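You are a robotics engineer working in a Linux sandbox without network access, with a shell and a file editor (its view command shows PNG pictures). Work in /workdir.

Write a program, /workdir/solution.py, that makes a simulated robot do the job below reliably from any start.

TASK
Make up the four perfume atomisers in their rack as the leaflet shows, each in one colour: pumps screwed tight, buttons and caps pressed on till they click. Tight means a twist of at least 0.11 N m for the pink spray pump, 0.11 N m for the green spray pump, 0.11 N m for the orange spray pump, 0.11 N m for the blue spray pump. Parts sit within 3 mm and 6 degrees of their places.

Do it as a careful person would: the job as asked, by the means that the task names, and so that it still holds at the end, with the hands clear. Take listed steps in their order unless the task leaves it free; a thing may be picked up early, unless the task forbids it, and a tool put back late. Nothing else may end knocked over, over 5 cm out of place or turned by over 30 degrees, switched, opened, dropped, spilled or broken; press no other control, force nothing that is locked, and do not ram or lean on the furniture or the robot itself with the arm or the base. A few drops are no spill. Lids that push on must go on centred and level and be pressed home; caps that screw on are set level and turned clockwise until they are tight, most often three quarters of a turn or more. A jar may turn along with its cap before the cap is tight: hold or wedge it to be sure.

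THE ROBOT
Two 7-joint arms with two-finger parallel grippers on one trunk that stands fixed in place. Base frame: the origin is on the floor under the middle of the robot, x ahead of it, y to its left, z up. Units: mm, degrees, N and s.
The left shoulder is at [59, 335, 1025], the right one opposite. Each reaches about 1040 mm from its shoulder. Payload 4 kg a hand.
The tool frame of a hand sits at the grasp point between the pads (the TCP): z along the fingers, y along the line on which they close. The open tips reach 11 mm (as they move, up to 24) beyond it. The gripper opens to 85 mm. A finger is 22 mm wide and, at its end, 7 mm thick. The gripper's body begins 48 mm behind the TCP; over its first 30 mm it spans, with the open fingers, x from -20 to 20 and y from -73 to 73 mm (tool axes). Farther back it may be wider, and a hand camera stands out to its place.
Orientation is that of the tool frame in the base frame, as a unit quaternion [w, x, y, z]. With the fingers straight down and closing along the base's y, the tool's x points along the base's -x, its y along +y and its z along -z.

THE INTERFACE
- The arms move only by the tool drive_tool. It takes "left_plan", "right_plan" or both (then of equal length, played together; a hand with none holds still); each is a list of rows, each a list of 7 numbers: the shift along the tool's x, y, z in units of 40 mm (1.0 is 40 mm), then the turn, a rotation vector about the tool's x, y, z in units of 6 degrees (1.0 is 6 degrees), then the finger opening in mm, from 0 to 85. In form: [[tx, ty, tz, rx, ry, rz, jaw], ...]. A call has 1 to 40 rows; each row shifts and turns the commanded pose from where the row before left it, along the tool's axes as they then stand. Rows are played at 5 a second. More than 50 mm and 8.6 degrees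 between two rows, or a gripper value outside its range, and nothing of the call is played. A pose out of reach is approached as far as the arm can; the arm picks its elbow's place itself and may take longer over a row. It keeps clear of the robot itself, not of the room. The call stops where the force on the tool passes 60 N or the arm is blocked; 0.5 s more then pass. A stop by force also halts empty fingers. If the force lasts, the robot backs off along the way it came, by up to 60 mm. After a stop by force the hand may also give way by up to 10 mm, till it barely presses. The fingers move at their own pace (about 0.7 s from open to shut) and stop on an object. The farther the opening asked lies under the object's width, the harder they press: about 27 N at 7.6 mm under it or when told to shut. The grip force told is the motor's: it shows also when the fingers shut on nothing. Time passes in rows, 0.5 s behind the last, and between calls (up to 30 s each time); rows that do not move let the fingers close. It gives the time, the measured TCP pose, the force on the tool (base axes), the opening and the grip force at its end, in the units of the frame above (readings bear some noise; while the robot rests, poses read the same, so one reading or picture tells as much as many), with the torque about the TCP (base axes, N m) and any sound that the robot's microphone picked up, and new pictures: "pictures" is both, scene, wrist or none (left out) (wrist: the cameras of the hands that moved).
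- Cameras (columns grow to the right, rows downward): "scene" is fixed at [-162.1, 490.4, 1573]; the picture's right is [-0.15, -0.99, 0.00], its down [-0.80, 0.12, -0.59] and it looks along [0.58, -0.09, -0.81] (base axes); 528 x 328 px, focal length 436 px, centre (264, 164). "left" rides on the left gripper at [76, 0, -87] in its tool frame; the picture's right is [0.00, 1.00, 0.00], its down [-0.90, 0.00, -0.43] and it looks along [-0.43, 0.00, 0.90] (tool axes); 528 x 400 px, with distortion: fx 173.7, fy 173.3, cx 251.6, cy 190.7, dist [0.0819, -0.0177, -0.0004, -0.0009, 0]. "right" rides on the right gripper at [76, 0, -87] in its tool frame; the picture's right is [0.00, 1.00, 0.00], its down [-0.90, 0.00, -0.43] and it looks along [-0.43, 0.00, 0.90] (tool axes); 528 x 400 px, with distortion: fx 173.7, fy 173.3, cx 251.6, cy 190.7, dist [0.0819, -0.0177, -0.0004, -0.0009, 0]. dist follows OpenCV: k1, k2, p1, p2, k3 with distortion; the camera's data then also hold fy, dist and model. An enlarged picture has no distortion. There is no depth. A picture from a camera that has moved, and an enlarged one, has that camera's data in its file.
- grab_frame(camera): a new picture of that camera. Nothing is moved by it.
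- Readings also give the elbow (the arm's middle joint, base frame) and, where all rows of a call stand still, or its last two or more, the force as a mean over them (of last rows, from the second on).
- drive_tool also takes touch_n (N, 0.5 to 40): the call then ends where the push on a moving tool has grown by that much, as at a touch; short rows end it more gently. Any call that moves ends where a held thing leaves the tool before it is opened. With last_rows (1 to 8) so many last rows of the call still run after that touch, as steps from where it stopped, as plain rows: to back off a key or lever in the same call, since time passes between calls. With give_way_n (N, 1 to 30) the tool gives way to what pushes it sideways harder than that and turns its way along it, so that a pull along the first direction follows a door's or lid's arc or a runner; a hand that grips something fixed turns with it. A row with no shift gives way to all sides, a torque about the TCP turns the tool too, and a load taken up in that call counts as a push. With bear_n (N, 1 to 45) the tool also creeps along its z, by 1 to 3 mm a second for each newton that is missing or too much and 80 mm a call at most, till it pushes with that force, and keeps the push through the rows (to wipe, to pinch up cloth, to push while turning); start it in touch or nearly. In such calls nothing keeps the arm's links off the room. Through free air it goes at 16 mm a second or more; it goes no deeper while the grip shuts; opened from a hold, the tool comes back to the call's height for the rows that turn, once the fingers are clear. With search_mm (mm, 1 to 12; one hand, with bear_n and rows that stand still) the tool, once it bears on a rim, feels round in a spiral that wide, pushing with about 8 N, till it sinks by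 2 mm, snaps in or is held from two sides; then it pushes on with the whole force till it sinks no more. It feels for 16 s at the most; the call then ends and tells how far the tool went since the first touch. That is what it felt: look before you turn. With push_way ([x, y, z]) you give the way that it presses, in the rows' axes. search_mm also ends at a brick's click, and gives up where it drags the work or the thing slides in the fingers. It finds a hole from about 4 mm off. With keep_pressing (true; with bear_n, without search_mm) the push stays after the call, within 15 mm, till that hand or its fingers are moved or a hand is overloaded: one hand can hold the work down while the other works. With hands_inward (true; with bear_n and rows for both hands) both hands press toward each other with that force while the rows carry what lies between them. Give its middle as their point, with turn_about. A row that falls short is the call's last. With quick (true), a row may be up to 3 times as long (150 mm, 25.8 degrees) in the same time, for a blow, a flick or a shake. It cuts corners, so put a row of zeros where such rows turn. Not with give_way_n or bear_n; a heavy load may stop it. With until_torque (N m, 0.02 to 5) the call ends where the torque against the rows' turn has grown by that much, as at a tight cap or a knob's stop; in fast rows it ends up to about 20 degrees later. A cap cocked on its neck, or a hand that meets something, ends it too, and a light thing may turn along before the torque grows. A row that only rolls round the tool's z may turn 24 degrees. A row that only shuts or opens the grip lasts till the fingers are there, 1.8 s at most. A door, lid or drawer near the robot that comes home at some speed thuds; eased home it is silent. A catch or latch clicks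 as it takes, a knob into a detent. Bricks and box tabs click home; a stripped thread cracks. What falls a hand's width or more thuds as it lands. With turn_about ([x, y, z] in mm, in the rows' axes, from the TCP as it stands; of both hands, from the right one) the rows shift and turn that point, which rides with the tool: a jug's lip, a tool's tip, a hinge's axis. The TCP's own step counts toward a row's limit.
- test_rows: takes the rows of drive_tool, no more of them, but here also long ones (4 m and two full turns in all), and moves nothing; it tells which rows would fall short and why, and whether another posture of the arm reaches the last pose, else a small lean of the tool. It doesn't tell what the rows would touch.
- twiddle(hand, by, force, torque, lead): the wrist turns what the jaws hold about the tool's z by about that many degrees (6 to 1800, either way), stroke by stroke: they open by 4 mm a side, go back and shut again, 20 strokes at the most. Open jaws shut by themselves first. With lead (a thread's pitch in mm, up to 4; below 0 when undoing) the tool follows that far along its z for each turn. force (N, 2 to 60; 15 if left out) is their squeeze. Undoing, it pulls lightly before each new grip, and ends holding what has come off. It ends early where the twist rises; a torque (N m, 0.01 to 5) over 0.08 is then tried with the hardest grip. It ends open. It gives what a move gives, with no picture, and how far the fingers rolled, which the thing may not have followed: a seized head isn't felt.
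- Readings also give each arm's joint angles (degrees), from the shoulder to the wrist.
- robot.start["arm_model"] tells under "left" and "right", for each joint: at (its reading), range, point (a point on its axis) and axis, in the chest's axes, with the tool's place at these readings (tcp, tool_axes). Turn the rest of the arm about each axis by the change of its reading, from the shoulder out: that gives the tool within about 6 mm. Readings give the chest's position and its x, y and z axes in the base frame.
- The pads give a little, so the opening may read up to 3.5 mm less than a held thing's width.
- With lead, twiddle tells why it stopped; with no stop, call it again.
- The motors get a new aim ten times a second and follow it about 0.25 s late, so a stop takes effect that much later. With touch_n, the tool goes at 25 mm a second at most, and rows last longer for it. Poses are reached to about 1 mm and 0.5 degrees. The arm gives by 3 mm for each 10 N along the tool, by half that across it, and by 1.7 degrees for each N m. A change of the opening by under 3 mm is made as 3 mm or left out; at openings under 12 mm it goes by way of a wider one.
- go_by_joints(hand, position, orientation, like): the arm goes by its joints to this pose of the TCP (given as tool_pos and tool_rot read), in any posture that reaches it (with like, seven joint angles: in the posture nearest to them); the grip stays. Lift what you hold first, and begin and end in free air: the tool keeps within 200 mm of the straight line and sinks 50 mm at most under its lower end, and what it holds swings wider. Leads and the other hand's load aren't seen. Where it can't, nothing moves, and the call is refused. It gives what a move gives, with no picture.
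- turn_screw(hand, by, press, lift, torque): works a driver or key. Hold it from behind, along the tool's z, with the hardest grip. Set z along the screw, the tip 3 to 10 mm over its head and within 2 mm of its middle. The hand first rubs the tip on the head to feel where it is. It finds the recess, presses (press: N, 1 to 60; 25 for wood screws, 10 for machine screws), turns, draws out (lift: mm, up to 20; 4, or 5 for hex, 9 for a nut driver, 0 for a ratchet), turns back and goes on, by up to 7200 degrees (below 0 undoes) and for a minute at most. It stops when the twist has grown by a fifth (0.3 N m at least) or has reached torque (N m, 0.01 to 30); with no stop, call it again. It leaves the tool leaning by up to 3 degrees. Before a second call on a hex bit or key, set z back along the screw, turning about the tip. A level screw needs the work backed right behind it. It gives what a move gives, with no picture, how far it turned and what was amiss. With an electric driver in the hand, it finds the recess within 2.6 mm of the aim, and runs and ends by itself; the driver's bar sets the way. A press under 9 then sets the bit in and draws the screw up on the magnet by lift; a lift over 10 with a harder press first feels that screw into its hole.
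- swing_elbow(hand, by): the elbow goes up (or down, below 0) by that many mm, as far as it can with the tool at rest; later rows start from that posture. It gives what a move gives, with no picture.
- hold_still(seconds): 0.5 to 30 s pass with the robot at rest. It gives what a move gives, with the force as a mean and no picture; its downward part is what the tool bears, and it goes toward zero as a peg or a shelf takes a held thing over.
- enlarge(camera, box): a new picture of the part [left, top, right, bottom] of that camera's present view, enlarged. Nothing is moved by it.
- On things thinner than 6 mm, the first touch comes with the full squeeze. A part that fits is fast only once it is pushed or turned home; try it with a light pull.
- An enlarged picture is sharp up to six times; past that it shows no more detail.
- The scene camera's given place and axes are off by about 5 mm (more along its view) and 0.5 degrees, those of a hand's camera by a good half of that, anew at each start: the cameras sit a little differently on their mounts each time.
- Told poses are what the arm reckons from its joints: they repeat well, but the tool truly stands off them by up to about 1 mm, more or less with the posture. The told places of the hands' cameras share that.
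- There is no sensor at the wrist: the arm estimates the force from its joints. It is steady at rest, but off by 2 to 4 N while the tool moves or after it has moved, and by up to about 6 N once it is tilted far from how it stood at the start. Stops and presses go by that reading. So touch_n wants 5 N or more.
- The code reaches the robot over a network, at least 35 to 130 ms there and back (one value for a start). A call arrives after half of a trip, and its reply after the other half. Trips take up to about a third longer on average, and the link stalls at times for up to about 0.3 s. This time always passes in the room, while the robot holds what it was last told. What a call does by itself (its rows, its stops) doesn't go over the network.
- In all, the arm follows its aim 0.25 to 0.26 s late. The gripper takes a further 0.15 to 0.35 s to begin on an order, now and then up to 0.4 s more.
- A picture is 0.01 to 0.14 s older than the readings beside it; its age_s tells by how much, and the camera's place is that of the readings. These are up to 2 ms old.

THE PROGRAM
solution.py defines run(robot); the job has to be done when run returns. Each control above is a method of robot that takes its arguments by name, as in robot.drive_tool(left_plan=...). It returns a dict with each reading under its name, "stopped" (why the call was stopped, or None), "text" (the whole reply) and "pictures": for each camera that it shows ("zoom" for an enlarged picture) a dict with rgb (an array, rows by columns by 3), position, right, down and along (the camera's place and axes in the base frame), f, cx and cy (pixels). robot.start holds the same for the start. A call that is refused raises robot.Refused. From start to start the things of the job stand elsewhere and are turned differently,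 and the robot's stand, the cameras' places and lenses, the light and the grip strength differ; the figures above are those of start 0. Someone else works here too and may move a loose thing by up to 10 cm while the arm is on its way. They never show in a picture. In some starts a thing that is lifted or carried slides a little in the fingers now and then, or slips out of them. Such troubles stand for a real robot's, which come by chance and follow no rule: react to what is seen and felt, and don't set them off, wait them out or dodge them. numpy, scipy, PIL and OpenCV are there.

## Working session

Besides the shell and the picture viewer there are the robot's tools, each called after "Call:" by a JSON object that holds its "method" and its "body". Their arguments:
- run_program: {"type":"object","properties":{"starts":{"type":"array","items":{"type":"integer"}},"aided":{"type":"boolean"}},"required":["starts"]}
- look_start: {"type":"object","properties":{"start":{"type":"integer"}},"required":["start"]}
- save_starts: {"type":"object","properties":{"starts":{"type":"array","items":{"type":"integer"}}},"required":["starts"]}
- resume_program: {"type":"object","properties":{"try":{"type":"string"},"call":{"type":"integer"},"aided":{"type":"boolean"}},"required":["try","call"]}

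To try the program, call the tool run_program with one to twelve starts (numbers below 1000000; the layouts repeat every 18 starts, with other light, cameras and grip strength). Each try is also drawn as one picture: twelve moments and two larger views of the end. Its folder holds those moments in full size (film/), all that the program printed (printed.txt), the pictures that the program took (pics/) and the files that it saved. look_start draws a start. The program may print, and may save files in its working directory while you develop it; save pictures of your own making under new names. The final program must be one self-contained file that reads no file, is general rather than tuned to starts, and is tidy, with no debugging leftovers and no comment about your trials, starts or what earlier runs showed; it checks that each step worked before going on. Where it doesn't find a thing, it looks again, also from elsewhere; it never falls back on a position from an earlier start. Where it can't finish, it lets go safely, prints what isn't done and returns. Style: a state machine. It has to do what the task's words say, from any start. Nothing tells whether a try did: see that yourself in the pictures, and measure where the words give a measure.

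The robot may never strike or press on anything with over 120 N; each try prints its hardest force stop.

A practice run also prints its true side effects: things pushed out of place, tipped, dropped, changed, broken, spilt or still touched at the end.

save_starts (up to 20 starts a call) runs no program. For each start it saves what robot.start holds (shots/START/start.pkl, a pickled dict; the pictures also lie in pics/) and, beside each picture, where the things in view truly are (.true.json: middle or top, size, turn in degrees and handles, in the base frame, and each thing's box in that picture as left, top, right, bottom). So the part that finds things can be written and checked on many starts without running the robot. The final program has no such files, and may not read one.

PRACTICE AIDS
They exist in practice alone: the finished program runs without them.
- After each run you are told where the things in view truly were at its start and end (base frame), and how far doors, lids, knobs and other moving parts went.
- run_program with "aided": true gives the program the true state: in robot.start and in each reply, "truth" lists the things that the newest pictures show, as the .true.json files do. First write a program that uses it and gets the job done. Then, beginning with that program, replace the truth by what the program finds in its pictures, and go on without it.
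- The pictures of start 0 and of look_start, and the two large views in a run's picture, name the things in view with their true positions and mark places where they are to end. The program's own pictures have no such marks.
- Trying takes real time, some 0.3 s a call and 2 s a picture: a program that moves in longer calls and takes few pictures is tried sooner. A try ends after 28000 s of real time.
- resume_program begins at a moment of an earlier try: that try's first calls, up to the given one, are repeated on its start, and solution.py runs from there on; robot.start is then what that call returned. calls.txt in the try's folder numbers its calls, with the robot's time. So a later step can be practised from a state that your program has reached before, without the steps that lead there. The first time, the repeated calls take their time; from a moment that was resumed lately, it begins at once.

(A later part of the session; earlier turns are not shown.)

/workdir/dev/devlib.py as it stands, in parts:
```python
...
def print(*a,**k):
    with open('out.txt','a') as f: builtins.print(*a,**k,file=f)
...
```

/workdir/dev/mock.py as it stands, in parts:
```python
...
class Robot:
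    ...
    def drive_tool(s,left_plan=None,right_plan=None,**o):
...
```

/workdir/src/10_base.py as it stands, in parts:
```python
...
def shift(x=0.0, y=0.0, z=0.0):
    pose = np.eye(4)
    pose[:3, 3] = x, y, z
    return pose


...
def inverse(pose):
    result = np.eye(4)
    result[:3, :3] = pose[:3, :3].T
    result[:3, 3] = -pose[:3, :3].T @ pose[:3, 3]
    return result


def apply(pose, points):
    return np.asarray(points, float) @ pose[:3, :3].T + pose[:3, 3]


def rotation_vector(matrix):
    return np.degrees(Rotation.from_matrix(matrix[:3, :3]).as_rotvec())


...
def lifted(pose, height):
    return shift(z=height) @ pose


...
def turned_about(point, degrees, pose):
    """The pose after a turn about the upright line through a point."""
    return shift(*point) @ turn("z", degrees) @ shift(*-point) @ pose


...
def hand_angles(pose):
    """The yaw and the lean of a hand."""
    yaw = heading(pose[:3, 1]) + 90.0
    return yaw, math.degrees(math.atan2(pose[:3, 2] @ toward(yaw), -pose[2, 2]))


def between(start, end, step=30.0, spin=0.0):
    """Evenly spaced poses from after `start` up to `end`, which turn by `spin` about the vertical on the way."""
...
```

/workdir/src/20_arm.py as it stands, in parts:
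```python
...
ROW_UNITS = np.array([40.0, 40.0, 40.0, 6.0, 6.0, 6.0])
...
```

```bash
cd /workdir; cat src/20_arm.py; grep -n -A12 '== press orange button' runs/016_start17/out.txt | cut -c1-330; sed -n '545,556p' runs/016_start17/calls.txt; cat dev/build.sh
```

```text
# ---------------------------------------------------------------- arms

ROW_UNITS = np.array([40.0, 40.0, 40.0, 6.0, 6.0, 6.0])


class Chain:
    """Kinematics of one arm, built from the robot's own arm model."""

    ELBOW_SWINGS = (-50, -35, -20, 0, 20, 35, 50)

    def __init__(self, model, chest):
        points = np.array(model["point"], float)
        axes = unit(model["axis"])
        tool = shift(*model["tcp"])
        tool[:3, :3] = Rotation.from_matrix(np.array(model["tool_axes"], float).T).as_matrix()
        for i, reading in enumerate(model["at"]):
            back = shift(*points[i]) @ twist([0, 0, 0, *(-axes[i] * reading)]) @ shift(*-points[i])
            points[i + 1:] = apply(back, points[i + 1:])
            axes[i + 1:] = axes[i + 1:] @ back[:3, :3].T
            tool = back @ tool
        self.points, self.axes, self.tool = points + chest, axes, shift(*chest) @ tool
        self.limits = np.array(model["range"], float)
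        self.limits[3, 1] += 6.0    # the elbow's bend follows from the pose, so it needs no room for doubt
        self.signs = np.sign(axes.sum(axis=1))
        self.shoulder = np.array([*self.points[0, :2], self.points[1, 2]])
        self.upper = points[3, 2] - points[1, 2]
        self.fore = points[5, 2] - points[3, 2]
        self.hand = tool[2, 3] - points[5, 2]

    def forward(self, joints):
        """The tool's pose and the Jacobian."""
        rotation, origin = np.eye(3), np.zeros(3)
        axes, points = np.empty((7, 3)), np.empty((7, 3))
        for i, angle in enumerate(np.radians(joints)):
            axes[i], points[i] = rotation @ self.axes[i], rotation @ self.points[i] + origin
            step = cv2.Rodrigues(axes[i] * angle)[0]
            rotation, origin = step @ rotation, step @ (origin - points[i]) + points[i]
        pose = np.eye(4)
        pose[:3, :3], pose[:3, 3] = rotation @ self.tool[:3, :3], rotation @ self.tool[:3, 3] + origin
        return pose, np.vstack([np.cross(axes, pose[:3, 3] - points).T, axes.T])

    def wrist(self, pose):
        return pose[:3, 3] - self.hand * pose[:3, 2]

    def slack(self, pose):
        """How much farther the arm could stretch, or fold, at a tool pose."""
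        span = math.dist(self.wrist(pose), self.shoulder)
        return min(self.upper + self.fore - span, span - 275.0)

    def margin(self, joints, jacobian=None):
        """Roughly the degrees to the nearest joint limit, singular posture or hanging elbow."""
        jacobian = self.forward(joints)[1] if jacobian is None else jacobian
        weakest = np.linalg.svd(jacobian / np.array([[500.0]] * 3 + [[1.0]] * 3), compute_uv=False)[-1]
        return min((joints - self.limits[:, 0]).min(), (self.limits[:, 1] - joints).min(),
                   300.0 * weakest - 5.0, 100.0 - abs(joints[1]))

    def postures(self, pose):
        """Approximate elbow-up joint angles for a pose, the most comfortable first."""
        if self.slack(pose) < 2.0:
            return []
        reach = self.wrist(pose) - self.shoulder
        span, along = np.linalg.norm(reach), unit(reach)
        foot = (self.upper ** 2 - self.fore ** 2 + span ** 2) / (2 * span)
        above = unit(UP - along * along[2])
        found = []
        for swing in self.ELBOW_SWINGS:
            out = cv2.Rodrigues(along * math.radians(swing))[0] @ above
            elbow = along * foot + out * math.sqrt(self.upper ** 2 - foot ** 2)
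            frame, angles = np.eye(3), []
            for link, sense in ((elbow, np.sign(elbow[:2] @ reach[:2])), (reach - elbow, 1), (pose[:3, 2], 1)):
                local = frame.T @ link
                angles += [heading(sense * local), sense * angle_between(local, UP)]
                frame = frame @ (turn("z", angles[-2]) @ turn("y", angles[-1]))[:3, :3]
            angles.append(heading((frame.T @ pose[:3, :3] @ self.tool[:3, :3].T)[:, 0]))
            joints = np.array(angles) * self.signs
            margin = self.margin(joints)
            if margin > 3.0:
                found.append((min(margin, 20.0) - 0.25 * abs(swing), joints))
        return [joints for _, joints in sorted(found, key=lambda item: -item[0])]

    def follow(self, joints, poses):
        """The joints after the controller has tracked these poses, and their least margin on the way."""
        joints, least = np.array(joints, float), 90.0
        for goal in poses:
            for _ in range(2):
                pose, jacobian = self.forward(joints)
                spin = cv2.Rodrigues(goal[:3, :3] @ pose[:3, :3].T)[0].ravel()
                error = np.concatenate([goal[:3, 3] - pose[:3, 3], spin])
                joints += np.degrees(jacobian.T @ np.linalg.solve(jacobian @ jacobian.T + 1e-9 * np.eye(6), error))
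            least = min(least, self.margin(joints, jacobian))
            if least < -10.0:
                break
        return joints, least


class Arm:
    """One arm with its gripper and camera; keeps track of the pose that it was last told."""

    def __init__(self, robot, side, readings):
        self.robot, self.side, self.readings = robot, side, readings
        self.chain = Chain(robot.start["arm_model"][side], np.array(robot.start["chest position"], float))
        self.aim = self.pose
        self.jaw = min(OPEN, self.gap)
        self.camera_errors = []
        self.sounds = ""

    def read(self, name):
        return self.readings[f"{self.side}_{name}"]

    @property
    def pose(self):
        w, x, y, z = self.read("tool_rot")
        pose = shift(*self.read("tool_pos"))
        pose[:3, :3] = Rotation.from_quat([x, y, z, w]).as_matrix()
        return pose

    @property
    def joints(self):
        return np.array(self.read("joint angles"), float)

    @property
    def gap(self):
        return float(self.read("finger_gap"))

    @property
    def clicked(self):
        return "snap" in self.sounds

    @property
    def camera_error(self):
        return np.median(self.camera_errors, axis=0) if self.camera_errors else np.zeros(3)

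    def call(self, control, **arguments):
        try:
            reply = getattr(self.robot, control)(**arguments)
        except self.robot.Refused as refusal:
            raise Setback(f"{control} was refused: {refusal}") from refusal
        self.readings.update(reply)
        self.sounds += "".join(line for line in reply["text"].splitlines() if line.startswith("heard"))
        return reply

    def play(self, poses, **options):
        """Play one row for each pose. Returns why the arm stopped, or None."""
        for first in range(0, len(poses), 40):
            rows = []
            for pose in poses[first:first + 40]:
                step = inverse(self.aim) @ pose
                move = np.r_[step[:3, 3].round(1), rotation_vector(step).round(2)]    # the controller's resolution
                rows.append([*(move / ROW_UNITS).tolist(), float(self.jaw)])
                self.aim = self.aim @ twist(move)
            stopped = self.call("drive_tool", **{f"{self.side}_plan": rows}, **options)["stopped"]
            if stopped:
                self.aim = self.pose
                return stopped
        return None

    def move(self, poses):
        """Play poses through free air, and check that the hand arrived."""
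        stopped = self.play(poses)
        if stopped:
            raise Setback(f"the {self.side} arm was stopped: {stopped}")
        if self.is_off(2.5, 1.0):
            self.rest()
        if self.is_off(2.5, 1.0):
            self.aim = self.pose
            if self.play(between(self.aim, poses[-1])) or self.is_off(3.0, 1.5):
                self.aim = self.pose
                raise Setback(f"the {self.side} arm fell short")

    def line(self, pose, step=30.0):
        self.move(between(self.aim, pose, step))

    def lower(self, pose, step, touch):
        """Go down to a pose until something is touched; returns by how much the hand stayed above it."""
        self.play(between(self.aim, pose, step), touch_n=touch)
        return self.pose[2, 3] - pose[2, 3]

    def press(self, force, **options):
        """Press straight down with a force."""
        self.play([self.aim] * 8, bear_n=force, push_way=(-UP @ self.aim[:3, :3]).tolist(), **options)
        self.aim = self.pose

    def press_till_click(self):
        for force in (14.0, 22.0, 30.0, 36.0):
            self.press(force)
            if self.clicked:
                break
        return self.clicked

    def is_off(self, length, angle):
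        error = inverse(self.aim) @ self.pose
        return np.linalg.norm(error[:3, 3]) > length or np.linalg.norm(rotation_vector(error)) > angle

    def swing(self, pose, joints):
        """Go by the joints to a pose, in a chosen posture."""
        x, y, z, w = Rotation.from_matrix(pose[:3, :3]).as_quat().tolist()
        reply = self.call("go_by_joints", hand=self.side, position=pose[:3, 3].tolist(),
                          orientation=[w, x, y, z], like=np.asarray(joints).tolist())
        self.aim = pose
        if reply["stopped"] or self.is_off(2.0, 1.0):
            self.aim = self.pose
        if reply["stopped"]:
            raise Setback(f"the {self.side} arm was stopped: {reply['stopped']}")

    def grip(self, opening):
        self.jaw = opening
        self.play([self.aim])

    def holds(self, width):
        return self.jaw < self.gap and -4.0 < self.gap - width < 2.5

    def rest(self, seconds=0.5):
        self.call("hold_still", seconds=seconds)

    def view(self, box):
        """An enlarged picture of a part of the hand camera's view."""
        picture = self.call("enlarge", camera=self.side, box=[int(round(v)) for v in box])["pictures"]["zoom"]
        return View(picture, self)

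    def view_of(self, point, radius):
        """An enlarged picture that shows everything within `radius` of a point."""
        lens = self.robot.start["pictures"][self.side]
        x, y, depth = apply(inverse(self.pose @ CAMERA), point)
        square = (x * x + y * y) / depth ** 2
        scale = lens["f"] * (1 + lens["dist"][0] * square + lens["dist"][1] * square ** 2) / depth
        rows, columns = lens["rgb"].shape[:2]
        height = np.clip(scale * radius * math.sqrt(1 + square), rows / 12, rows / 2)
        width = height * columns / rows
        u = np.clip(lens["cx"] + scale * x, width, columns - width)
        v = np.clip(lens["cy"] + scale * y, height, rows - height)
        return self.view([u - width, v - height, u + width, v + height])


929:== press orange button t=1017.4 wall=2058
930-  #551 drive r n8 t=1019.6 p [ 564.4 -461.9  869.5] e [ 0.2  0.2 -1.5] F [-1.9 -0.1 14.3] T [-0.04  0.21 -0.16] g 12.7 27.8 q [  20   55   54   74  -24   77 -106] {'bear_n': 14.0, 'push_way': [-0.3397195192729357, 0.002503328948012501, 0.940523461466615]} ['heard: snap']
931-  #552 drive r n1 t=1021.2 p [ 564.2 -461.9  869.7] e [-0.2  0.   0.2] F [ 0.4 -0.5  1.9] T [-0.08 -0.04 -0.11] g 28.9 0.0 q [  20   55   54   74  -24   77 -106]  
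932-  #553 drive r n3 t=1022.4 p [ 563.9 -461.4  898.1] e [-0.46  0.48 -6.42] F [ 1.7 -0.7  0.2] T [-0.01  0.22 -0.22] g 28.9 0.1 q [  20   53   55   72  -23   80 -106]  
933-  #554 hold_ r n0 t=1023.4 p [ 563.9 -461.5  897.8] e [-0.46  0.38 -6.72] F [ 1.9 -0.6  0.2] T [-0.03  0.24 -0.21] g 28.9 0.0 q [  20   53   55   72  -23   80 -106] {'seconds': 0.5} 
934-  #555 drive r n1 t=1024.2 p [ 564.5 -462.2  904.3] e [ 0.12 -0.33 -0.17] F [ 0.7 -0.9  0. ] T [-0.09  0.1  -0.09] g 28.9 0.1 q [  20   53   55   71  -22   81 -106]  
935-== check orange button t=1024.2 wall=2070
936-  #556 drive r n21 t=1029.8 p [ 434.5 -369.   900.6] e [ 0.26 -0.65  0.63] F [ 1.7 -0.9 -0.9] T [-0.12  0.14  0.03] g 85.3 0.2 q [ 16  11  21 132  -1  19 -10]  
937-  #557 pic103 check_orange_button
938-    [locate_stack<fault_seen] sup 0.76 n3 top842.2 d[ 0.29 -1.71 -0.  ] r[-0.    0.    0.03] 
939-    [locate_stack<fault_seen] sup 0.53 n2 top817.5 d[ 0.34 -1.77 -0.  ] r[-0.    0.    0.02] 
940-    [colour_share<fault_seen] 0.98 
941-    [fault_seen<check] None 
545 1011.8 s enlarge
546 1012.0 s enlarge
547 1014.1 s drive_tool
548 1014.8 s drive_tool
549 1015.6 s drive_tool
550 1017.4 s drive_tool
551 1019.6 s drive_tool
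552 1021.2 s drive_tool
553 1022.4 s drive_tool
554 1023.4 s hold_still
555 1024.2 s drive_tool
556 1029.8 s drive_tool
#!/bin/bash
cd /workdir; if [ -n "$1" ]; then cat src/*.py dev/devlib.py "$@" > solution.py; else cat src/*.py > solution.py; fi; python3 -m py_compile solution.py
```

```bash
cd /workdir; cat src/40_bench.py src/60_pilot.py src/65_plan.py
```

```text
# ---------------------------------------------------------------- the work board

USUAL_BOARD_HEIGHT = 758.0    # only the first guess; the rack's size in the pictures gives the true height
POCKETS = (-96.0, -32.0, 32.0, 96.0)
POCKET_Y, DOT_Y = 38.0, 7.0
TABLE = block(900, 600, -80, -18)
BOARD = block(365, 170, -18, 0)
RACK = Solid(135, 37.5, 5, 0, 28, y=30)
STAND = block(98, 13, 0, 45, x=260.5, y=20)
BATTENS = [block(81, 47, 0, 13, y=30), block(144, 22, 0, 13, y=30)]
LEAFLET = block(260, 100, -18, 270, y=308)
DOTS = [cylinder(7, RACK.top, RACK.top, x=x, y=DOT_Y) for x in POCKETS]
RIMS = [block(14.6, 14.6, RACK.top, RACK.top, x=x, y=POCKET_Y) for x in POCKETS]
FLOORS = [block(6, 6, 0, 10, x=x, y=POCKET_Y) for x in POCKETS]
GROUNDS = (*FLOORS, STAND, RACK, BOARD, TABLE)    # what a part can rest on


class Bench:
    """The work board and what is on it. Its frame has x along the rack and y away from the robot."""

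    def __init__(self, pose, colours=()):
        self.pose = pose
        self.colours = colours    # of the rack's dots, from left to right
        self.loose = []
        self.fitted = []

    def local(self, points):
        return apply(inverse(self.pose), points)

    def pocket(self, colour):
        """The pose of a colour's vial in its pocket."""
        floor = FLOORS[self.colours.index(colour)]
        return self.pose @ shift(floor.x, floor.y, floor.top)

    def atomiser(self, colour):
        """The parts of a colour that are in the rack."""
        return [part for part in self.fitted if part.colour == colour]

    def ground(self, point):
        local = self.local(point)
        return next((solid for solid in GROUNDS if solid.side_distance(local) < 0), TABLE)

    def height(self, ground):
        return self.pose[2, 3] + ground.top

    def under(self, point):
        return np.array([point[0], point[1], self.height(self.ground(point))])

    def covers(self, point):
        """Whether a point lies where a part could be."""
        x, y, _ = self.local(point)
        return abs(x) < 620 and -290 < y < (195 if abs(x) < 280 else 290)

    def bodies(self, but=()):
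        return [body for part in self.loose + self.fitted if part not in but for body in part.bodies]

    def obstacles(self, but=(), support=None):
        """The fixtures and the parts. Fingers may come close to a support, so that one counts as a little lower."""
        return self.bodies(but) + [(solid, lifted(self.pose, -6.0 * (solid is support)))
                                   for solid in (TABLE, BOARD, RACK, STAND, LEAFLET, *BATTENS)]

    def find(self, colour, kind):
        """The most trustworthy sighting of a loose part, or None."""
        sightings = [part for part in self.loose if part.colour == colour and part.kind is kind]
        return max(sightings, key=lambda part: part.score + 0.03 * part.detail, default=None)

    def note(self, part):
        """Keep a sighting in place of those that it overlaps, unless the same thing was seen better before."""
        near = [other for other in self.loose
                if apart(other.middle, part.middle) < 0.8 * (other.kind.radius + part.kind.radius)]
        if not any(other.colour == part.colour and other.detail > 1.5 * part.detail for other in near):
            self.loose = [other for other in self.loose if other not in near] + [part]

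    def forget(self, part):
        self.loose = [other for other in self.loose if other is not part]


def clearance(points, bodies, enough=20.0):
    """The least distance between some points and some bodies, up to `enough`."""
    low, high = points.min(axis=0) - enough, points.max(axis=0) + enough
    least = enough
    for solid, pose in bodies:
        corners = apply(pose, solid.corners)
        if (corners.max(axis=0) > low).all() and (corners.min(axis=0) < high).all():
            near = points[points[:, 2] < corners[:, 2].max() + enough]
            least = solid.distance((near - pose[:3, 3]) @ pose[:3, :3]).min(initial=least)
    return least


# ---------------------------------------------------------------- moving through free air

PARK_HEIGHT = 1000.0
NO_LOAD = np.zeros((0, 3))


class Pilot:
    """Takes one hand at a time through free air, clear of the bench and of the joints' limits."""

    def __init__(self, arms, bench):
        self.arms, self.bench = arms, bench
        self.out = list(arms)    # the arms that are not parked

    def other(self, arm):
        return next(other for other in self.arms if other is not arm)

    def parked(self, arm, yaw=None):
        """The pose at which a hand is out of the other one's way and has room to turn."""
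        direction = 0.6 * heading(self.bench.pose[:3, 1]) + math.copysign(14.0, arm.chain.shoulder[1])
        point = (arm.chain.shoulder + 430.0 * toward(direction)) * [1, 1, 0] + PARK_HEIGHT * UP
        return hand_pose(point, direction if yaw is None else yaw, 5.0)

    def slack(self, arm, *poses):
        """How far these poses lie within an arm's reach and off the other, parked hand."""
        spot = self.parked(self.other(arm))[:3, 3]
        return min(min(arm.chain.slack(pose), apart(arm.chain.wrist(pose), spot) - 220.0) for pose in poses)

    def arm_for(self, point):
        """The arm that is better placed for a point; the one at work has a head start."""
        return min(self.arms, key=lambda arm: max(apart(arm.chain.shoulder, point), 680.0) - 40.0 * (arm in self.out))

    def routes(self, start, end, shape, but=()):
        """Ways up, across and down between two poses, for a shape in the tool frame; the shorter turn comes first."""
        obstacles = self.bench.obstacles(but)
        vials_about = sum(part.kind is VIAL for part in self.bench.fitted) < len(POCKETS)
        floor = self.bench.height(BOARD) + (VIAL.height if vials_about else CAP.height) + 10.0
        spin = wrap(hand_angles(end)[0] - hand_angles(start)[0])
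        for way in [spin] + [spin - math.copysign(360.0, spin)] * int(abs(spin) > 30.0):
            for z in np.arange(min(start[2, 3], end[2, 3]), PARK_HEIGHT + 80.0, 12.0):
                first, last = (at_height(pose, max(z, pose[2, 3])) for pose in (start, end))
                across = [first] + between(first, last, 32.0, way)
                points = np.vstack([apply(pose, shape) for pose in across])
                if points[:, 2].min() > floor and clearance(points, obstacles) > 14.0:
                    yield between(start, first, 20.0) + across + [last] + between(last, end, 20.0)
                    break

    def approaches(self, arm, goal, shape):
        """Ways to a pose: straight on, or else by a new posture at the parking place (given first, or None)."""
        for route in self.routes(arm.aim, goal, shape):
            yield None, route
        turned = self.parked(arm, hand_angles(goal)[0])
        for route in itertools.islice(self.routes(turned, goal, shape), 1):
            for joints in arm.chain.postures(turned):
                yield joints, route

    def travel(self, arm, goal, load=NO_LOAD, then=((),)):
        """Take a hand to a pose, in a posture from which one of the lists of poses in `then` can follow."""
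        if self.other(arm) in self.out:
            self.park(self.other(arm))
        self.out = [arm]
        self.fly(arm, goal, load, then)

    def best_way(self, arm, goal, shape, then):
        """The margin to the joints' limits, the new posture if any, and the route of a good way to a pose."""
        best = 0.0, None, None
        for (joints, route), sequel in ((way, sequel) for way in self.approaches(arm, goal, shape) for sequel in then):
            margin = arm.chain.follow(arm.joints if joints is None else joints, route + list(sequel))[1]
            if margin > best[0] + 1.0:
                best = margin, joints, route
            if margin > 9.0:
                break
        return best

    def fly(self, arm, goal, load=NO_LOAD, then=((),)):
        openings = {round(opening) for opening in np.linspace(arm.gap, arm.jaw, 3)}    # the fingers move on the way
        shape = np.vstack([*map(hand_cloud, openings), load])
        _, joints, route = self.best_way(arm, goal, shape, then)
        if route is None:
            raise Setback(f"the {arm.side} arm has no way to {goal[:3, 3].round()}")
        if joints is not None:
            self.withdraw(arm, shape)
            arm.swing(self.parked(arm, hand_angles(goal)[0]), joints)
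        arm.move(route)

    def withdraw(self, arm, shape):
        """Take a hand to its parking place, turned whichever way is easiest."""
        ends = self.parked(arm), self.parked(arm, hand_angles(arm.aim)[0])
        routes = [route for end in ends for route in self.routes(arm.aim, end, shape)]
        if not routes:
            raise Setback(f"the {arm.side} arm has no way back")
        stopped = arm.play(max(routes, key=lambda route: min(arm.chain.follow(arm.joints, route)[1], 9.0) - 0.1 * len(route)))
        if stopped:
            raise Setback(f"the {arm.side} arm was stopped: {stopped}")

    def park(self, arm):
        self.fly(arm, self.parked(arm))
        self.out = [other for other in self.out if other is not arm]

    def vantage(self, arm, points, offset):
        """A hand pose whose camera sees points from this offset, or from somewhat farther; None if there is none."""
        middle = np.mean(points, axis=0)
        radial, now = heading(middle - arm.chain.shoulder), hand_angles(arm.aim)[0]
        attitudes = sorted(itertools.product(radial + np.arange(-120, 121, 20), (-15, 0, 10, 20, 30, 42)),
                           key=lambda pair: abs(pair[0] - radial) + 0.8 * abs(wrap(pair[0] - now)) + abs(pair[1] - 18))
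        obstacles, shape = self.bench.obstacles(), hand_cloud(OPEN)
        for extra, (yaw, lean) in itertools.product((0, 25, 50, 90), attitudes):
            pose = hand_pose([0, 0, 0], yaw, lean)
            pose = shift(*(middle + offset + extra * unit(offset) - (pose @ CAMERA)[:3, 3])) @ pose
            if (self.slack(arm, pose) > 20.0 and all(map(in_sight, apply(inverse(pose), points)))
                    and clearance(apply(pose, shape), obstacles) > 16.0):
                return pose
        return None

    def look_from(self, points, offset):
        """Bring a camera to about this offset from some points; returns its arm, or None if neither gets there."""
        first = self.arm_for(np.mean(points, axis=0))
        for arm in (first, self.other(first)):
            pose = self.vantage(arm, points, np.asarray(offset, float))
            if pose is not None:
                arm.jaw = OPEN
                self.travel(arm, pose)
                return arm
        return None

    def over_plain_board(self, arm):
        """Hand poses at which the camera sees the finger tips against the front of the board, the handiest first."""
        yaw = heading(self.bench.pose[:3, 1])
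        poses = [hand_pose(apply(self.bench.pose, [x, -60, 125]), yaw, 22.0) for x in range(-240, 241, 60)]
        return sorted((pose for pose in poses if self.slack(arm, pose) > 20.0),
                      key=lambda pose: apart(pose[:3, 3], arm.chain.shoulder))


def in_sight(point):
    """Whether a point in the tool frame shows in the hand's picture, well off the open fingers."""
    x, y, depth = apply(inverse(CAMERA), point)
    line = CAMERA[:3, 3] + np.arange(60.0, 170.0, 8.0)[:, None] * unit(point - CAMERA[:3, 3])
    return (abs(x) < 0.95 * depth and -0.8 * depth < y < 0.35 * depth
            and np.linalg.norm(line[:, None] - hand_cloud(OPEN), axis=2).min() > 20.0)


# ---------------------------------------------------------------- choosing grasps

LEANS = (-10, 0, 10, 20, 30, 40)
FLIPS = ((-35, 55), (-30, 60), (-15, 60), (55, -35), (50, -40), (60, -15))    # the leans at picking and at putting
STEP_BACK = 45.0    # how far a hand stands back so that its camera sees past what it holds


@dataclass(eq=False)
class Transfer:
    """One trip of a part in a hand."""

    arm: Arm
    part: Part
    held: np.ndarray         # the part's pose in the tool frame
    put_lean: float
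    width: float             # of the part between the pads
    opening: float
    cost: float
    goal: np.ndarray = None  # where the part is put
    final: bool = False      # whether that is in the rack

    @property
    def pick(self):
        return self.part.pose @ inverse(self.held)

    @property
    def put(self):
        return self.goal @ inverse(self.held)

    @property
    def hover(self):
        """The hand's pose before the pick, with its finger tips just over the part."""
        tips = apply(self.pick, np.vstack(pad_clouds(self.opening)))[:, 2].min()
        return lifted(self.pick, apply(self.part.pose, self.part.kind.cloud)[:, 2].max() + 8.0 - tips)

    @property
    def load(self):
        return apply(self.held, self.part.kind.cloud[::3])

    @property
    def outcome(self):
        """The part's pose when the hand stands at the origin, ready to put it."""
        return hand_pose([0, 0, 0], 0, self.put_lean) @ self.held


def by_its_ends(part, yaw):
    return abs(part.pose[:3, 2] @ toward(yaw + 90.0)) > 0.7


def width_of(part, yaw):
    return part.kind.height if by_its_ends(part, yaw) else 2 * part.kind.radius


def hold_for(part, yaw, lean, put_lean, aside=0.0):
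    """The part's pose in a hand whose pads stay above its underside at both leans; None if they would miss it."""
    kind, body, width = part.kind, part.kind.coloured[0], width_of(part, yaw)
    if by_its_ends(part, yaw):
        point = part.middle
        contact = point + np.arange(1.0 - kind.radius, kind.radius - 0.5, 0.5)[:, None] * toward(yaw)
    else:
        point = apply(part.pose, [0, 0, kind.height - kind.pinch if part.stance == INVERTED else kind.pinch])
        contact = apply(part.pose, np.arange(body.bottom + 1.0, body.top - 0.5, 0.5)[:, None] * UP)
    held = inverse(hand_pose(point + aside * toward(yaw), yaw, lean) @ shift(z=-PINCH)) @ part.pose
    for tilt in (lean, put_lean):
        hand = hand_pose([0, 0, 0], 0, tilt)
        lack = apply(hand @ held, body.cloud)[:, 2].min() + 1.5 - apply(hand, pad_clouds(width)[0])[:, 2].min()
        held = inverse(hand) @ lifted(hand @ held, -max(lack, 0.0))
    x, _, z = apply(held @ inverse(part.pose), contact).T
    covered = PAD.side_distance(np.column_stack([x, z + PAD.half_y - tip_reach(width)])) < -0.5
    return held if 0.5 * covered.sum() >= 4.5 else None


def attitudes_for(part):
    """Yaws and pairs of leans with which a part is carried as it is, or brought a quarter turn nearer to upright."""
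    level = [(lean, lean) for lean in LEANS]
    if part.stance == LYING:
        top = heading(part.pose[:3, 2])
        yaws = top + np.arange(0, 360, 90 if part.kind in (BUTTON, CAP) else 180)
        return ([(top + 180 * (put_lean < lean), lean, put_lean) for lean, put_lean in FLIPS]
                + [(yaw, *pair) for yaw in yaws for pair in level])
    yaws = heading(part.pose[:3, 0]) + np.arange(0, 360, 90 if part.kind is VIAL else 15)
    return [(yaw, *pair) for yaw in yaws for pair in level + list(FLIPS) * (part.stance == INVERTED)]


def stood_back(pose, height):
    return shift(*(height * UP - STEP_BACK * toward(hand_angles(pose)[0]))) @ pose


class Planner:
    """Chooses how to take a part: into the rack if a hand can, or else to a handier place on the board."""

    def __init__(self, pilot, bench):
        self.pilot, self.bench = pilot, bench

    def plan(self, part, room):
        """The best trip for a part, with about this much room round the fingers where that can be had."""
        grasps = list(self.grasps(part, room))
        for options in (self.into_rack, self.onto_board):
            tried = Counter()
            for transfer in sorted(options(grasps), key=lambda transfer: transfer.cost):
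                if tried[id(transfer.held)] < 3 and tried.total() < 30 and self.can_put(transfer):
                    tried[id(transfer.held)] += 1
                    shape, carries = hand_cloud(transfer.opening), self.carries(transfer)
                    if self.pilot.best_way(transfer.arm, transfer.hover, shape, carries)[0] > 5.0:
                        return transfer
        raise Setback("no hand can take it")

    def carries(self, transfer):
        """The ways from the hover before the pick to the put."""
        shape = np.vstack([hand_cloud(transfer.opening), transfer.load])
        return [between(transfer.hover, transfer.pick) + route
                for route in self.pilot.routes(transfer.pick, transfer.put, shape, [transfer.part])]

    def strain(self, arm, *poses):
        """A cost for poses that lie near the end of an arm's reach or need a wrist turned far; None beyond it."""
        slack = self.pilot.slack(arm, *poses)
        offset = abs(wrap(hand_angles(poses[0])[0] - heading(arm.chain.wrist(poses[0]) - arm.chain.shoulder)))
        return None if slack < 8.0 else 0.5 * max(40.0 - slack, 0.0) + 0.03 * offset + 0.4 * max(offset - 140.0, 0.0)

    def grasps(self, part, room):
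        obstacles = self.bench.obstacles([part], self.bench.ground(part.middle))
        rise = max(self.bench.height(BOARD) + 85.0 - apply(part.pose, part.kind.cloud)[:, 2].min(), 40.0)
        for yaw, lean, put_lean in attitudes_for(part):
            pinch = hand_pose(part.middle, yaw, lean) @ shift(z=-PINCH)
            if max(arm.chain.slack(pinch) for arm in self.pilot.arms) < 0.0:
                continue
            cost, held, opening = self.fingering(part, (yaw, lean, put_lean), obstacles, room)
            if held is None:
                continue
            if lean == put_lean:
                cost += 0.4 * abs(lean - 13) + 15 * (lean > 30) + 100 * (part.stance != UPRIGHT)
            else:
                cost += 90 - abs(put_lean - lean)
            pick = part.pose @ inverse(held)
            for arm in self.pilot.arms:
                strain = self.strain(arm, pick, lifted(pick, rise))
                if strain is not None:
                    yield Transfer(arm, part, held, put_lean, width_of(part, yaw), opening,
                                   cost + strain + 4 * (arm not in self.pilot.out))

    @staticmethod
    def fingering(part, attitude, obstacles, room):
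        """The cost, hold and opening with which the fingers best get round a part; the hold is None if they can't."""
        best = math.inf, None, None
        for aside in (0, 5, -5, 8, -8):
            held = hold_for(part, *attitude, aside) if best[0] > 2 * abs(aside) else None
            for play in () if held is None else (16, 9):
                opening = round(width_of(part, attitude[0])) + play
                free = clearance(apply(part.pose @ inverse(held), hand_cloud(opening)), obstacles)
                cost = 2 * abs(aside) + 16 - play + 6.0 * max(room - free, 0.0)
                if free > 1.0 and cost < best[0]:
                    best = cost, held, opening
                if free > room:
                    break
        return best

    def put_as(self, grasp, goal, final, extra=0.0):
        """A list with the transfer of a grasp to a goal, or an empty one if that is out of reach."""
        put = goal @ inverse(grasp.held)
        above = stood_back(put, grasp.part.kind.overhead + 10.0) if final else lifted(put, 85.0)
        strain = self.strain(grasp.arm, put, above, lifted(put, 60.0))
        return [] if strain is None else [replace(grasp, goal=goal, final=final, cost=grasp.cost + strain + extra)]

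    def into_rack(self, grasps):
        for grasp in grasps:
            part = grasp.part
            seat = self.bench.pocket(part.colour) @ shift(z=part.kind.seat)
            if part.kind is PUMP or part.stance == UPRIGHT and not part.kind.mark:
                if angle_between(grasp.outcome[:3, 2], UP) < 3.0:
                    radial = heading(seat[:3, 3] - grasp.arm.chain.shoulder)
                    for yaw in radial + np.arange(-60, 61, 20):
                        goal = shift(*seat[:3, 3]) @ turn("z", yaw + heading(grasp.outcome[:3, 0]))
                        yield from self.put_as(grasp, goal, True)
            elif part.stance == UPRIGHT and part.faced:
                yield from self.put_as(grasp, seat, True)

    def free_spots(self, part):
        """Places on the board, with room all round, from which the part's trip into the rack is easy."""
        pocket = self.bench.pocket(part.colour)[:3, 3]
        finisher = min(self.pilot.arms, key=lambda arm: apart(arm.chain.shoulder, pocket))
        obstacles = self.bench.obstacles([part], BOARD)
        spots = []
        for point in apply(self.bench.pose, grid((-325, 325), (-130, 110), (0, 0), 22.0)):
            room = clearance(point + np.array([[0, 0, 8.0]]), [body for body in obstacles if body[0] not in (BOARD, TABLE)], 70.0)
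            if room > 35.0:
                reach = apart(finisher.chain.shoulder, point)
                spots.append((0.15 * max(reach - 560.0, 420.0 - reach, 0.0) + 0.01 * apart(point, pocket) + 70.0 - room, point))
        chosen = []
        for cost, point in sorted(spots, key=lambda spot: spot[0]):
            if len(chosen) < 10 and all(apart(point, other) > 60.0 for _, other in chosen):
                chosen.append((cost, point))
        return chosen

    def onto_board(self, grasps):
        if not grasps or grasps[0].part.kind is PUMP:
            return
        part = grasps[0].part
        grasps = sorted(grasps, key=lambda grasp: grasp.cost)
        grasps = grasps[:24] + grasps[24::8]
        for (spot_cost, point), grasp in itertools.product(self.free_spots(part), grasps):
            radial = heading(point - grasp.arm.chain.shoulder)
            if part.stance == UPRIGHT and part.faced:
                front = heading(self.bench.pose[:3, 0]) - heading(grasp.outcome[:3, 0])
                yaws = [(front + offset, 0.15 * abs(offset)) for offset in range(-120, 121, 30)]
            elif abs(grasp.outcome[2, 2]) < 0.5:
                radial -= heading(grasp.outcome[:3, 2])
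                yaws = [(radial + side * offset, 0.2 * abs(offset - 90)) for offset in (60, 90, 120) for side in (1, -1)]
            else:
                hides_front = part.stance == UPRIGHT and bool(part.kind.mark)    # then it has to show other sides
                yaws = [(yaw, 0.5 * hides_front * max(90.0 - abs(wrap(yaw - hand_angles(grasp.pick)[0])), 0.0))
                        for yaw in radial + np.arange(-135, 136, 45)]
            for yaw, yaw_cost in yaws:
                yield from self.put_as(grasp, set_on(part.kind, turn("z", yaw) @ grasp.outcome, point), False, spot_cost + yaw_cost)

    def can_put(self, transfer):
        part, chain = transfer.part, transfer.arm.chain
        obstacles = self.bench.obstacles([part] + self.bench.atomiser(part.colour) * transfer.final, BOARD)
        return (clearance(apply(transfer.put, hand_cloud(transfer.opening)), obstacles) > 3.0
                and chain.postures(transfer.pick) and chain.postures(transfer.put))

    def wrench(self, colour):
        """The arm, its pose in the middle of a stroke, and the stroke with which to screw a pump."""
        seat = self.bench.pocket(colour) @ shift(z=PUMP.seat)
        obstacles = self.bench.obstacles(self.bench.atomiser(colour))
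        options = []
        for arm, lean, offset, stroke in itertools.product(self.pilot.arms, (6, 12, 20, 30), (0, -20, 20), (90, 60)):
            yaw = heading(seat[:3, 3] - arm.chain.shoulder) + offset
            middle = seat @ inverse(hold_for(Part(colour, PUMP, seat), yaw, lean, lean))
            poses = [turned_about(seat[:3, 3], angle, middle) for angle in np.linspace(-stroke / 2, stroke / 2, 7)]
            strain = self.strain(arm, middle, lifted(middle, 70.0), *poses)
            if strain is not None and clearance(np.vstack([apply(pose, hand_cloud(35)) for pose in poses]), obstacles) > 3.0:
                options.append((strain + 0.4 * abs(lean - 10) + 90 - stroke + 4 * (arm not in self.pilot.out), arm, middle, stroke))
        if not options:
            raise Setback(f"no hand can turn the {colour} pump")
        return min(options, key=lambda option: option[0])[1:]


def set_on(kind, pose, point):
    """A part's pose, shifted so that its middle is over a point and its underside at that point's height."""
    middle = apply(pose, [0, 0, kind.height / 2])
    return shift(*(point - [middle[0], middle[1], apply(pose, kind.coloured[0].cloud)[:, 2].min()])) @ pose
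```

```bash
cd /workdir; cat > dev/turnbtn.py <<'E'
def run(robot):
    r=robot.start
    def pose(r):
        w,x,y,z=r['right_tool_rot']; p=shift(*r['right_tool_pos']); p[:3,:3]=Rotation.from_quat([x,y,z,w]).as_matrix(); return p
    def show(tagg,r):
        t=robot.grab_frame(camera='right')
        T={x['name']:x for x in t.get('truth',[])}
        builtins.print(tagg,'hand yaw %.1f'%hand_angles(pose(r))[0],'T',r['right_ft_torque'],'F',r['right_ft_force'],r.get('stopped'),[l for l in r['text'].splitlines() if l.startswith('heard')],[(k.split()[-1],v['yaw'],v['centre'][2]) for k,v in T.items() if k.startswith('orange')])
    show('start',r)
    aim=pose(r)
    axis=apply(aim,[-4.04,0,27.11])
    def go(p,jaw=0.0,**o):
        nonlocal aim
        rows=[]
        for q in p:
            s=inverse(aim)@q; m=np.r_[s[:3,3],rotation_vector(s)]
            rows.append([*(m/ROW_UNITS).tolist(),jaw]); aim=q
        r=robot.drive_tool(right_plan=rows,**o)
        if r['stopped']: aim=pose(r)
        return r
    show('up',go([lifted(aim,2.0)]))
    for a in (-3,-3,-6,6,6,6,6,-18):
        base=aim
        show('turn %d'%a,go([turned_about(axis,b,base) for b in np.linspace(0,a,abs(a)+1)[1:]],until_torque=0.2))
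    show('open',go([aim],29.0))
    show('lift',go(between(aim,lifted(aim,30),10),29.0))
E
bash dev/build.sh dev/turnbtn.py
```

```text
(no output)
```

Call:
{"method": "resume_program", "body": {"try": "016_start17", "call": 551, "aided": true}}

```text
start 17: the program ran to its end; ended at 1038 s after 23 calls; force stops 0; side effects: none; picture: runs/017_start17/film.png
truly, at the start (base frame, mm): pink perfume vial middle [565.0, -292.0, 788.0], turned -62.0 degrees; green perfume vial middle [750.0, -285.0, 788.0], turned 15.0 degrees; orange perfume vial middle [485.0, -297.0, 788.0], turned -177.0 degrees; blue perfume vial middle [775.0, -35.0, 754.0], turned -41.0 degrees; pink spray pump middle [405.0, -593.0, 798.0], turned -135.0 degrees; pink spray button middle [719.0, -217.0, 763.0], turned 26.0 degrees; pink atomiser cap middle [383.0, -517.0, 771.0], turned -158.0 degrees; green spray pump middle [328.0, -671.0, 798.0], turned -135.0 degrees; green spray button middle [627.0, -507.0, 763.0], turned -7.0 degrees; green atomiser cap middle [527.0, -347.0, 771.0], turned 20.0 degrees; orange spray pump middle [444.0, -554.0, 798.0], turned -135.0 degrees; orange spray button middle [832.0, -244.0, 763.0], turned 33.0 degrees; orange atomiser cap middle [243.0, -577.0, 771.0], turned -160.0 degrees; blue spray pump middle [367.0, -632.0, 798.0], turned -135.0 degrees; blue spray button middle [662.0, -191.0, 763.0], turned 168.0 degrees; blue atomiser cap middle [388.0, -675.0, 771.0], turned -65.0 degrees
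truly, at the end (base frame, mm): pink perfume vial middle [652.0, -374.0, 798.0], turned -135.0 degrees; green perfume vial middle [606.0, -419.0, 798.0], turned -135.0 degrees; orange perfume vial middle [560.0, -465.0, 798.0], turned -133.0 degrees; blue perfume vial middle [515.0, -510.0, 798.0], turned -136.0 degrees; pink spray pump middle [652.0, -374.0, 814.0], turned -109.0 degrees; pink spray button middle [652.0, -374.0, 849.0], turned -131.0 degrees; pink atomiser cap middle [383.0, -517.0, 771.0], turned -158.0 degrees; green spray pump middle [606.0, -419.0, 814.0], turned -89.0 degrees; green spray button middle [606.0, -419.0, 849.0], turned -136.0 degrees; green atomiser cap middle [527.0, -347.0, 771.0], turned 20.0 degrees; orange spray pump middle [560.0, -465.0, 814.0], turned -110.0 degrees; orange spray button middle [560.0, -465.0, 849.0], turned -127.0 degrees; orange atomiser cap middle [244.0, -577.0, 771.0], turned -160.0 degrees; blue spray pump middle [515.0, -510.0, 814.0], turned -110.0 degrees; blue spray button middle [662.0, -191.0, 763.0], turned 168.0 degrees; blue atomiser cap middle [389.0, -675.0, 771.0], turned -65.0 degrees
 T [-0.04, 0.21, -0.16] F [-1.9, -0.1, 14.3] None ['heard: snap'] [('vial', -135.0, 798.0), ('pump', -112.0, 814.0), ('button', -129.0, 849.0), ('cap', -160.0, 771.0)]
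up hand yaw 224.8 T [-0.14, 0.09, -0.13] F [-1.4, 0.3, 10.8] None [] [('vial', -135.0, 798.0), ('pump', -112.0, 814.0), ('button', -129.0, 849.0), ('cap', -160.0, 771.0)]
turn -3 hand yaw 222.1 T [0.08, 0.1, -0.08] F [-1.9, -1.0, 9.1] None [] [('vial', -136.0, 798.0), ('pump', -113.0, 814.0), ('button', -131.0, 849.0), ('cap', -160.0, 771.0)]
turn -3 hand yaw 219.4 T [0.0, 0.25, 0.0] F [0.9, -0.4, 3.1] stopped in row 3 (right hand): the torque grew by the amount asked; the commanded pose is now the measured one [] [('vial', -138.0, 798.0), ('pump', -115.0, 814.0), ('button', -133.0, 849.0), ('cap', -160.0, 771.0)]
turn -6 hand yaw 213.3 T [0.13, 0.31, 0.12] F [0.4, -0.1, -0.4] None [] [('vial', -138.0, 798.0), ('pump', -115.0, 814.0), ('button', -135.0, 849.0), ('cap', -160.0, 771.0)]
turn 6 hand yaw 218.7 T [0.05, 0.01, -0.3] F [-0.1, -0.4, -0.7] stopped in row 6 (right hand): the torque grew by the amount asked; the commanded pose is now the measured one [] [('vial', -136.0, 798.0), ('pump', -113.0, 814.0), ('button', -130.0, 849.0), ('cap', -160.0, 771.0)]
turn 6 hand yaw 224.8 T [-0.03, 0.03, -0.3] F [0.3, -1.6, -0.1] None [] [('vial', -133.0, 798.0), ('pump', -109.0, 814.0), ('button', -125.0, 849.0), ('cap', -160.0, 771.0)]
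turn 6 hand yaw 230.8 T [0.08, 0.01, -0.12] F [0.9, -1.0, 0.2] None [] [('vial', -133.0, 798.0), ('pump', -109.0, 814.0), ('button', -125.0, 849.0), ('cap', -160.0, 771.0)]
turn 6 hand yaw 236.9 T [-0.04, 0.11, -0.46] F [1.1, -0.1, -0.4] stopped in row 6 (right hand): the torque grew by the amount asked; the commanded pose is now the measured one [] [('vial', -133.0, 798.0), ('pump', -109.0, 814.0), ('button', -124.0, 849.0), ('cap', -160.0, 771.0)]
turn -18 hand yaw 234.6 T [-0.01, 0.19, -0.13] F [0.7, -1.4, -0.3] stopped in row 4 (right hand): the torque grew by the amount asked; the commanded pose is now the measured one [] [('vial', -133.0, 798.0), ('pump', -109.0, 814.0), ('button', -126.0, 849.0), ('cap', -160.0, 771.0)]
open hand yaw 234.6 T [-0.02, 0.21, -0.12] F [0.9, -1.1, -0.2] None [] [('vial', -133.0, 798.0), ('pump', -110.0, 814.0), ('button', -127.0, 849.0), ('cap', -160.0, 771.0)]
lift hand yaw 234.6 T [-0.08, 0.01, -0.22] F [0.7, -0.8, 0.5] None [] [('vial', -133.0, 798.0), ('pump', -110.0, 814.0), ('button', -127.0, 849.0), ('cap', -160.0, 771.0)]
```

```bash
cd /workdir; sh(){ n=$(grep -n "$2" runs/$1/out.txt | tail -1 | cut -d: -f1); sed -n "$((n-$3)),$((n+$4))p" runs/$1/out.txt | sed -E 's/ T \[[^]]*\]//' | cut -c1-210; echo; }; sh 016_start4 "== pick green button" 1 22; sh 016_start11 "== pick orange button" 1 27
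```

```text
   -> green button mid[615.2   63.96 763.47] st0 yaw-2 top166 sc1.00 d5.0 faced=True TRUE ([615.0, 64.0, 763.0], -2.0, 0)
== pick green button t=964.5 wall=1908
    [plan<pick] left pick[58. 10.] put[-30.  10.] final=True open29 cost4 goal[724.17  81.45 842.97] held[-1.9  0.  26.8] cpu0.8
  #511 drive l n17 t=969.7 p [613.8  61.3 801.8] e [ 0.05 -0.29  0.29] F [-1.   0.5  1.8] g 28.8 0.1 q [ 43  56  26  67 -14  60 -80]  
  #512 pic85 pick_green_button
    [slide_onto_edges<found_again] d[-0.4  -0.66  0.  ] r[0. 0. 0.] 
    [settle<found_again] sup 0.73 green button mid[614.91  63.23 763.47] st0 yaw-2 top-123 sc1.00 d5.0 faced=True TRUE ([615.0, 64.0, 763.0], -2.0, 0) 
    [colour_share<found_again] 0.94 
  #513 drive l n1 t=970.7 p [612.9  60.5 801.7] e [-0.5  -0.33  0.14] F [-0.4  0.   1.6] g 28.8 0.1 q [ 43  56  26  67 -14  60 -80]  
  #514 drive l n5 t=972.2 p [613.4  60.7 784.9] e [-0.02 -0.15  0.19] F [ 0.3 -0.7  1.1] g 28.8 0.1 q [ 43  58  26  68 -14  58 -80] {'touch_n': 9.0} 
  #515 drive l n1 t=973.4 p [613.4  60.7 784.9] e [-0.02 -0.15  0.19] F [ 0.4 -0.8  1.2] g 12.8 45.0 q [ 43  58  26  68 -14  58 -80]  
  #516 drive l n3 t=974.5 p [613.5  60.1 805.4] e [ 0.07 -0.78  0.68] F [ 1.9  0.5 -0.3] g 12.8 44.5 q [ 43  56  26  67 -13  60 -80]  
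== insert green button t=974.5 wall=1923
  #517 drive l n17 t=978.5 p [683.4 105.6 906.4] e [0.61 0.05 0.22] F [ 1.8 -1.1  0. ] g 12.8 44.5 q [18 48 -2 60 -1 62 11]  
  #518 pic86 insert_green_button
    [seen_in_hand<check_hold] change [-0.15 -0.13 -0.03] rot[ 0.  0. -0.] mid[685.85 104.26 884.97] 
    [check_hold<insert] held[-1.93 -0.13 27.01] TRUE ([686.0, 105.0, 885.0], -93.0, 0) 
  #519 pic87 insert_green_button
    [locate_stack<sight_pocket] sup 0.90 n2 top818.3 d[0.21 0.25 0.  ] r[ 0.   -0.   -0.14] 
    [sight_pocket<insert] d[0.21 0.25 0.  ] 
  #520 drive l n8 t=981.0 p [722.2  83.  882.4] e [ 0.27 -0.03  0.24] F [0.6 0.5 1.5] g 12.8 45.7 q [19 56 -2 48 -1 67 11]  
  #521 drive l n1 t=981.8 p [722.3  83.1 881. ] e [0.63 0.03 0.3 ] F [-0.1  0.9  2. ] g 12.8 44.9 q [19 56 -2 48 -1 66 11]  
  #522 drive l n1 t=982.5 p [721.2  83.9 878.6] e [-0.15  0.88 -0.63] F [1.  0.9 2.5] g 12.8 44.5 q [19 56 -2 48 -1 66 11]  
  #523 drive l n5 t=984.1 p [722.2  83.3 871.4] e [0.83 0.29 1.51] F [ 2.1 -1.2  4.2] g 12.8 45.1 q [19 56 -2 49 -1 65 11] {'touch_n': 6.0} 

   -> orange button mid[601.16 193.77 762.71] st0 yaw151 top-99 sc1.00 d5.0 faced=True TRUE ([602.0, 194.0, 763.0], 150.0, 0)
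== pick orange button t=1140.9 wall=2170
    [plan<pick] left pick[211.  20.] put[-30.  20.] final=True open29 cost9 goal[723.92 -81.57 842.21] held[-4.04  0.   27.11] 
  #597 drive l n24 t=1147.8 p [605.6 196.5 801.2] e [-0.28 -0.11  0.31] F [ 0.2 -1.6  1.7] g 29.1 0.1 q [-10  67 -45  57  26  81 124]  
  #598 pic116 pick_orange_button
    [slide_onto_edges<found_again] d[0.01 1.68 0.  ] r[0. 0. 0.] 
    [settle<found_again] sup 0.93 orange button mid[601.13 195.44 762.71] st0 yaw151 top23 sc1.00 d5.0 faced=True TRUE ([602.0, 194.0, 763.0], 150.0, 0) 
    [colour_share<found_again] 0.98 
  #599 drive l n1 t=1148.9 p [605.7 198.8 801.5] e [-0.06  0.52  0.56] F [-0.1 -2.1  1.1] g 29.1 0.0 q [-10  67 -45  57  26  81 125]  
  #600 drive l n5 t=1150.5 p [606.1 198.7 785.2] e [0.3  0.39 1.1 ] F [-0.2 -1.9  1.1] g 29.1 0.0 q [-10  68 -44  58  26  79 125] {'touch_n': 9.0} 
  #601 drive l n1 t=1151.9 p [606.  198.6 785.2] e [0.2  0.29 1.1 ] F [-0.1 -2.   1.1] g 12.8 41.9 q [-10  68 -44  58  26  79 125]  
  #602 drive l n3 t=1153.2 p [605.7 198.7 804.8] e [-0.13  0.37  0.7 ] F [ 0.  -1.3 -1.9] g 12.8 41.6 q [-10  67 -45  57  25  81 125]  
== insert orange button t=1153.2 wall=2185
  #603 drive l n21 t=1158.0 p [680.5 -55.8 908.2] e [0.58 0.45 1.67] F [ 0.1 -2.   0.1] g 12.8 41.7 q [29 51 -8 57  9 53 -7]  
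  #604 pic117 insert_orange_button
    [seen_in_hand<check_hold] change [0.6  0.16 0.22] rot[-0.   -0.    0.01] mid[686.03 -59.25 885.73] 
    [check_hold<insert] held[-3.53  0.16 28.5 ] TRUE ([687.0, -59.0, 887.0], -92.0, 1) 
  #605 pic118 insert_orange_button
    [locate_stack<sight_pocket] sup 0.91 n2 top817.5 d[-1.47 -0.62 -0.  ] r[-0.    0.   -0.18] 
    [sight_pocket<insert] d[-1.47 -0.62 -0.  ] 
  #606 drive l n7 t=1160.6 p [717.4 -78.2 884.3] e [0.5  0.67 1.8 ] F [ 1.1 -0.4  1.7] g 12.8 41.5 q [30 59 -8 43  8 58 -6]  
  #607 drive l n1 t=1161.4 p [716.9 -79.3 882.9] e [0.54 0.07 1.86] F [0.6 0.2 1.5] g 12.8 41.3 q [30 59 -8 43  8 58 -6]  
  #608 drive l n1 t=1162.2 p [717.5 -78.3 881.5] e [1.15 0.48 1.96] F [ 0.6 -0.5  1.3] g 12.8 41.1 q [30 59 -8 44  8 57 -6]  
  #609 drive l n5 t=1163.8 p [717.  -78.1 872.1] e [0.65 0.68 1.92] F [-0.4 -1.3  2.6] g 12.8 41.5 q [30 60 -8 45  9 56 -6] {'touch_n': 6.0} 
    [feed<insert] True TRUE [([723.0, -82.0, 814.0], -85.0, 0), ([723.0, -82.0, 850.0], -94.0, 1)] 
== press orange button t=1163.8 wall=2202
  #610 drive l n8 t=1166.0 p [718.6 -79.1 870.5] e [ 2.25 -0.32  0.32] F [-2.6  1.3 14.3] g 12.8 41.6 q [30 60 -8 46  9 54 -6] {'bear_n': 14.0, 'push_way': [-0.3419671552246423, 5.319241060313154e-05, 0.9397119
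  #611 drive l n1 t=1167.7 p [719.  -79.2 870.1] e [ 0.4 -0.1 -0.4] F [ 0.3 -0.8  0.2] g 28.8 0.1 q [30 60 -7 45  9 55 -6]  
  #612 drive l n3 t=1168.9 p [717.2 -79.5 891.8] e [ -1.37  -0.37 -13.71] F [ 0.7 -2.1 -0.6] g 28.8 0.1 q [30 59 -8 42  8 59 -6]  
```

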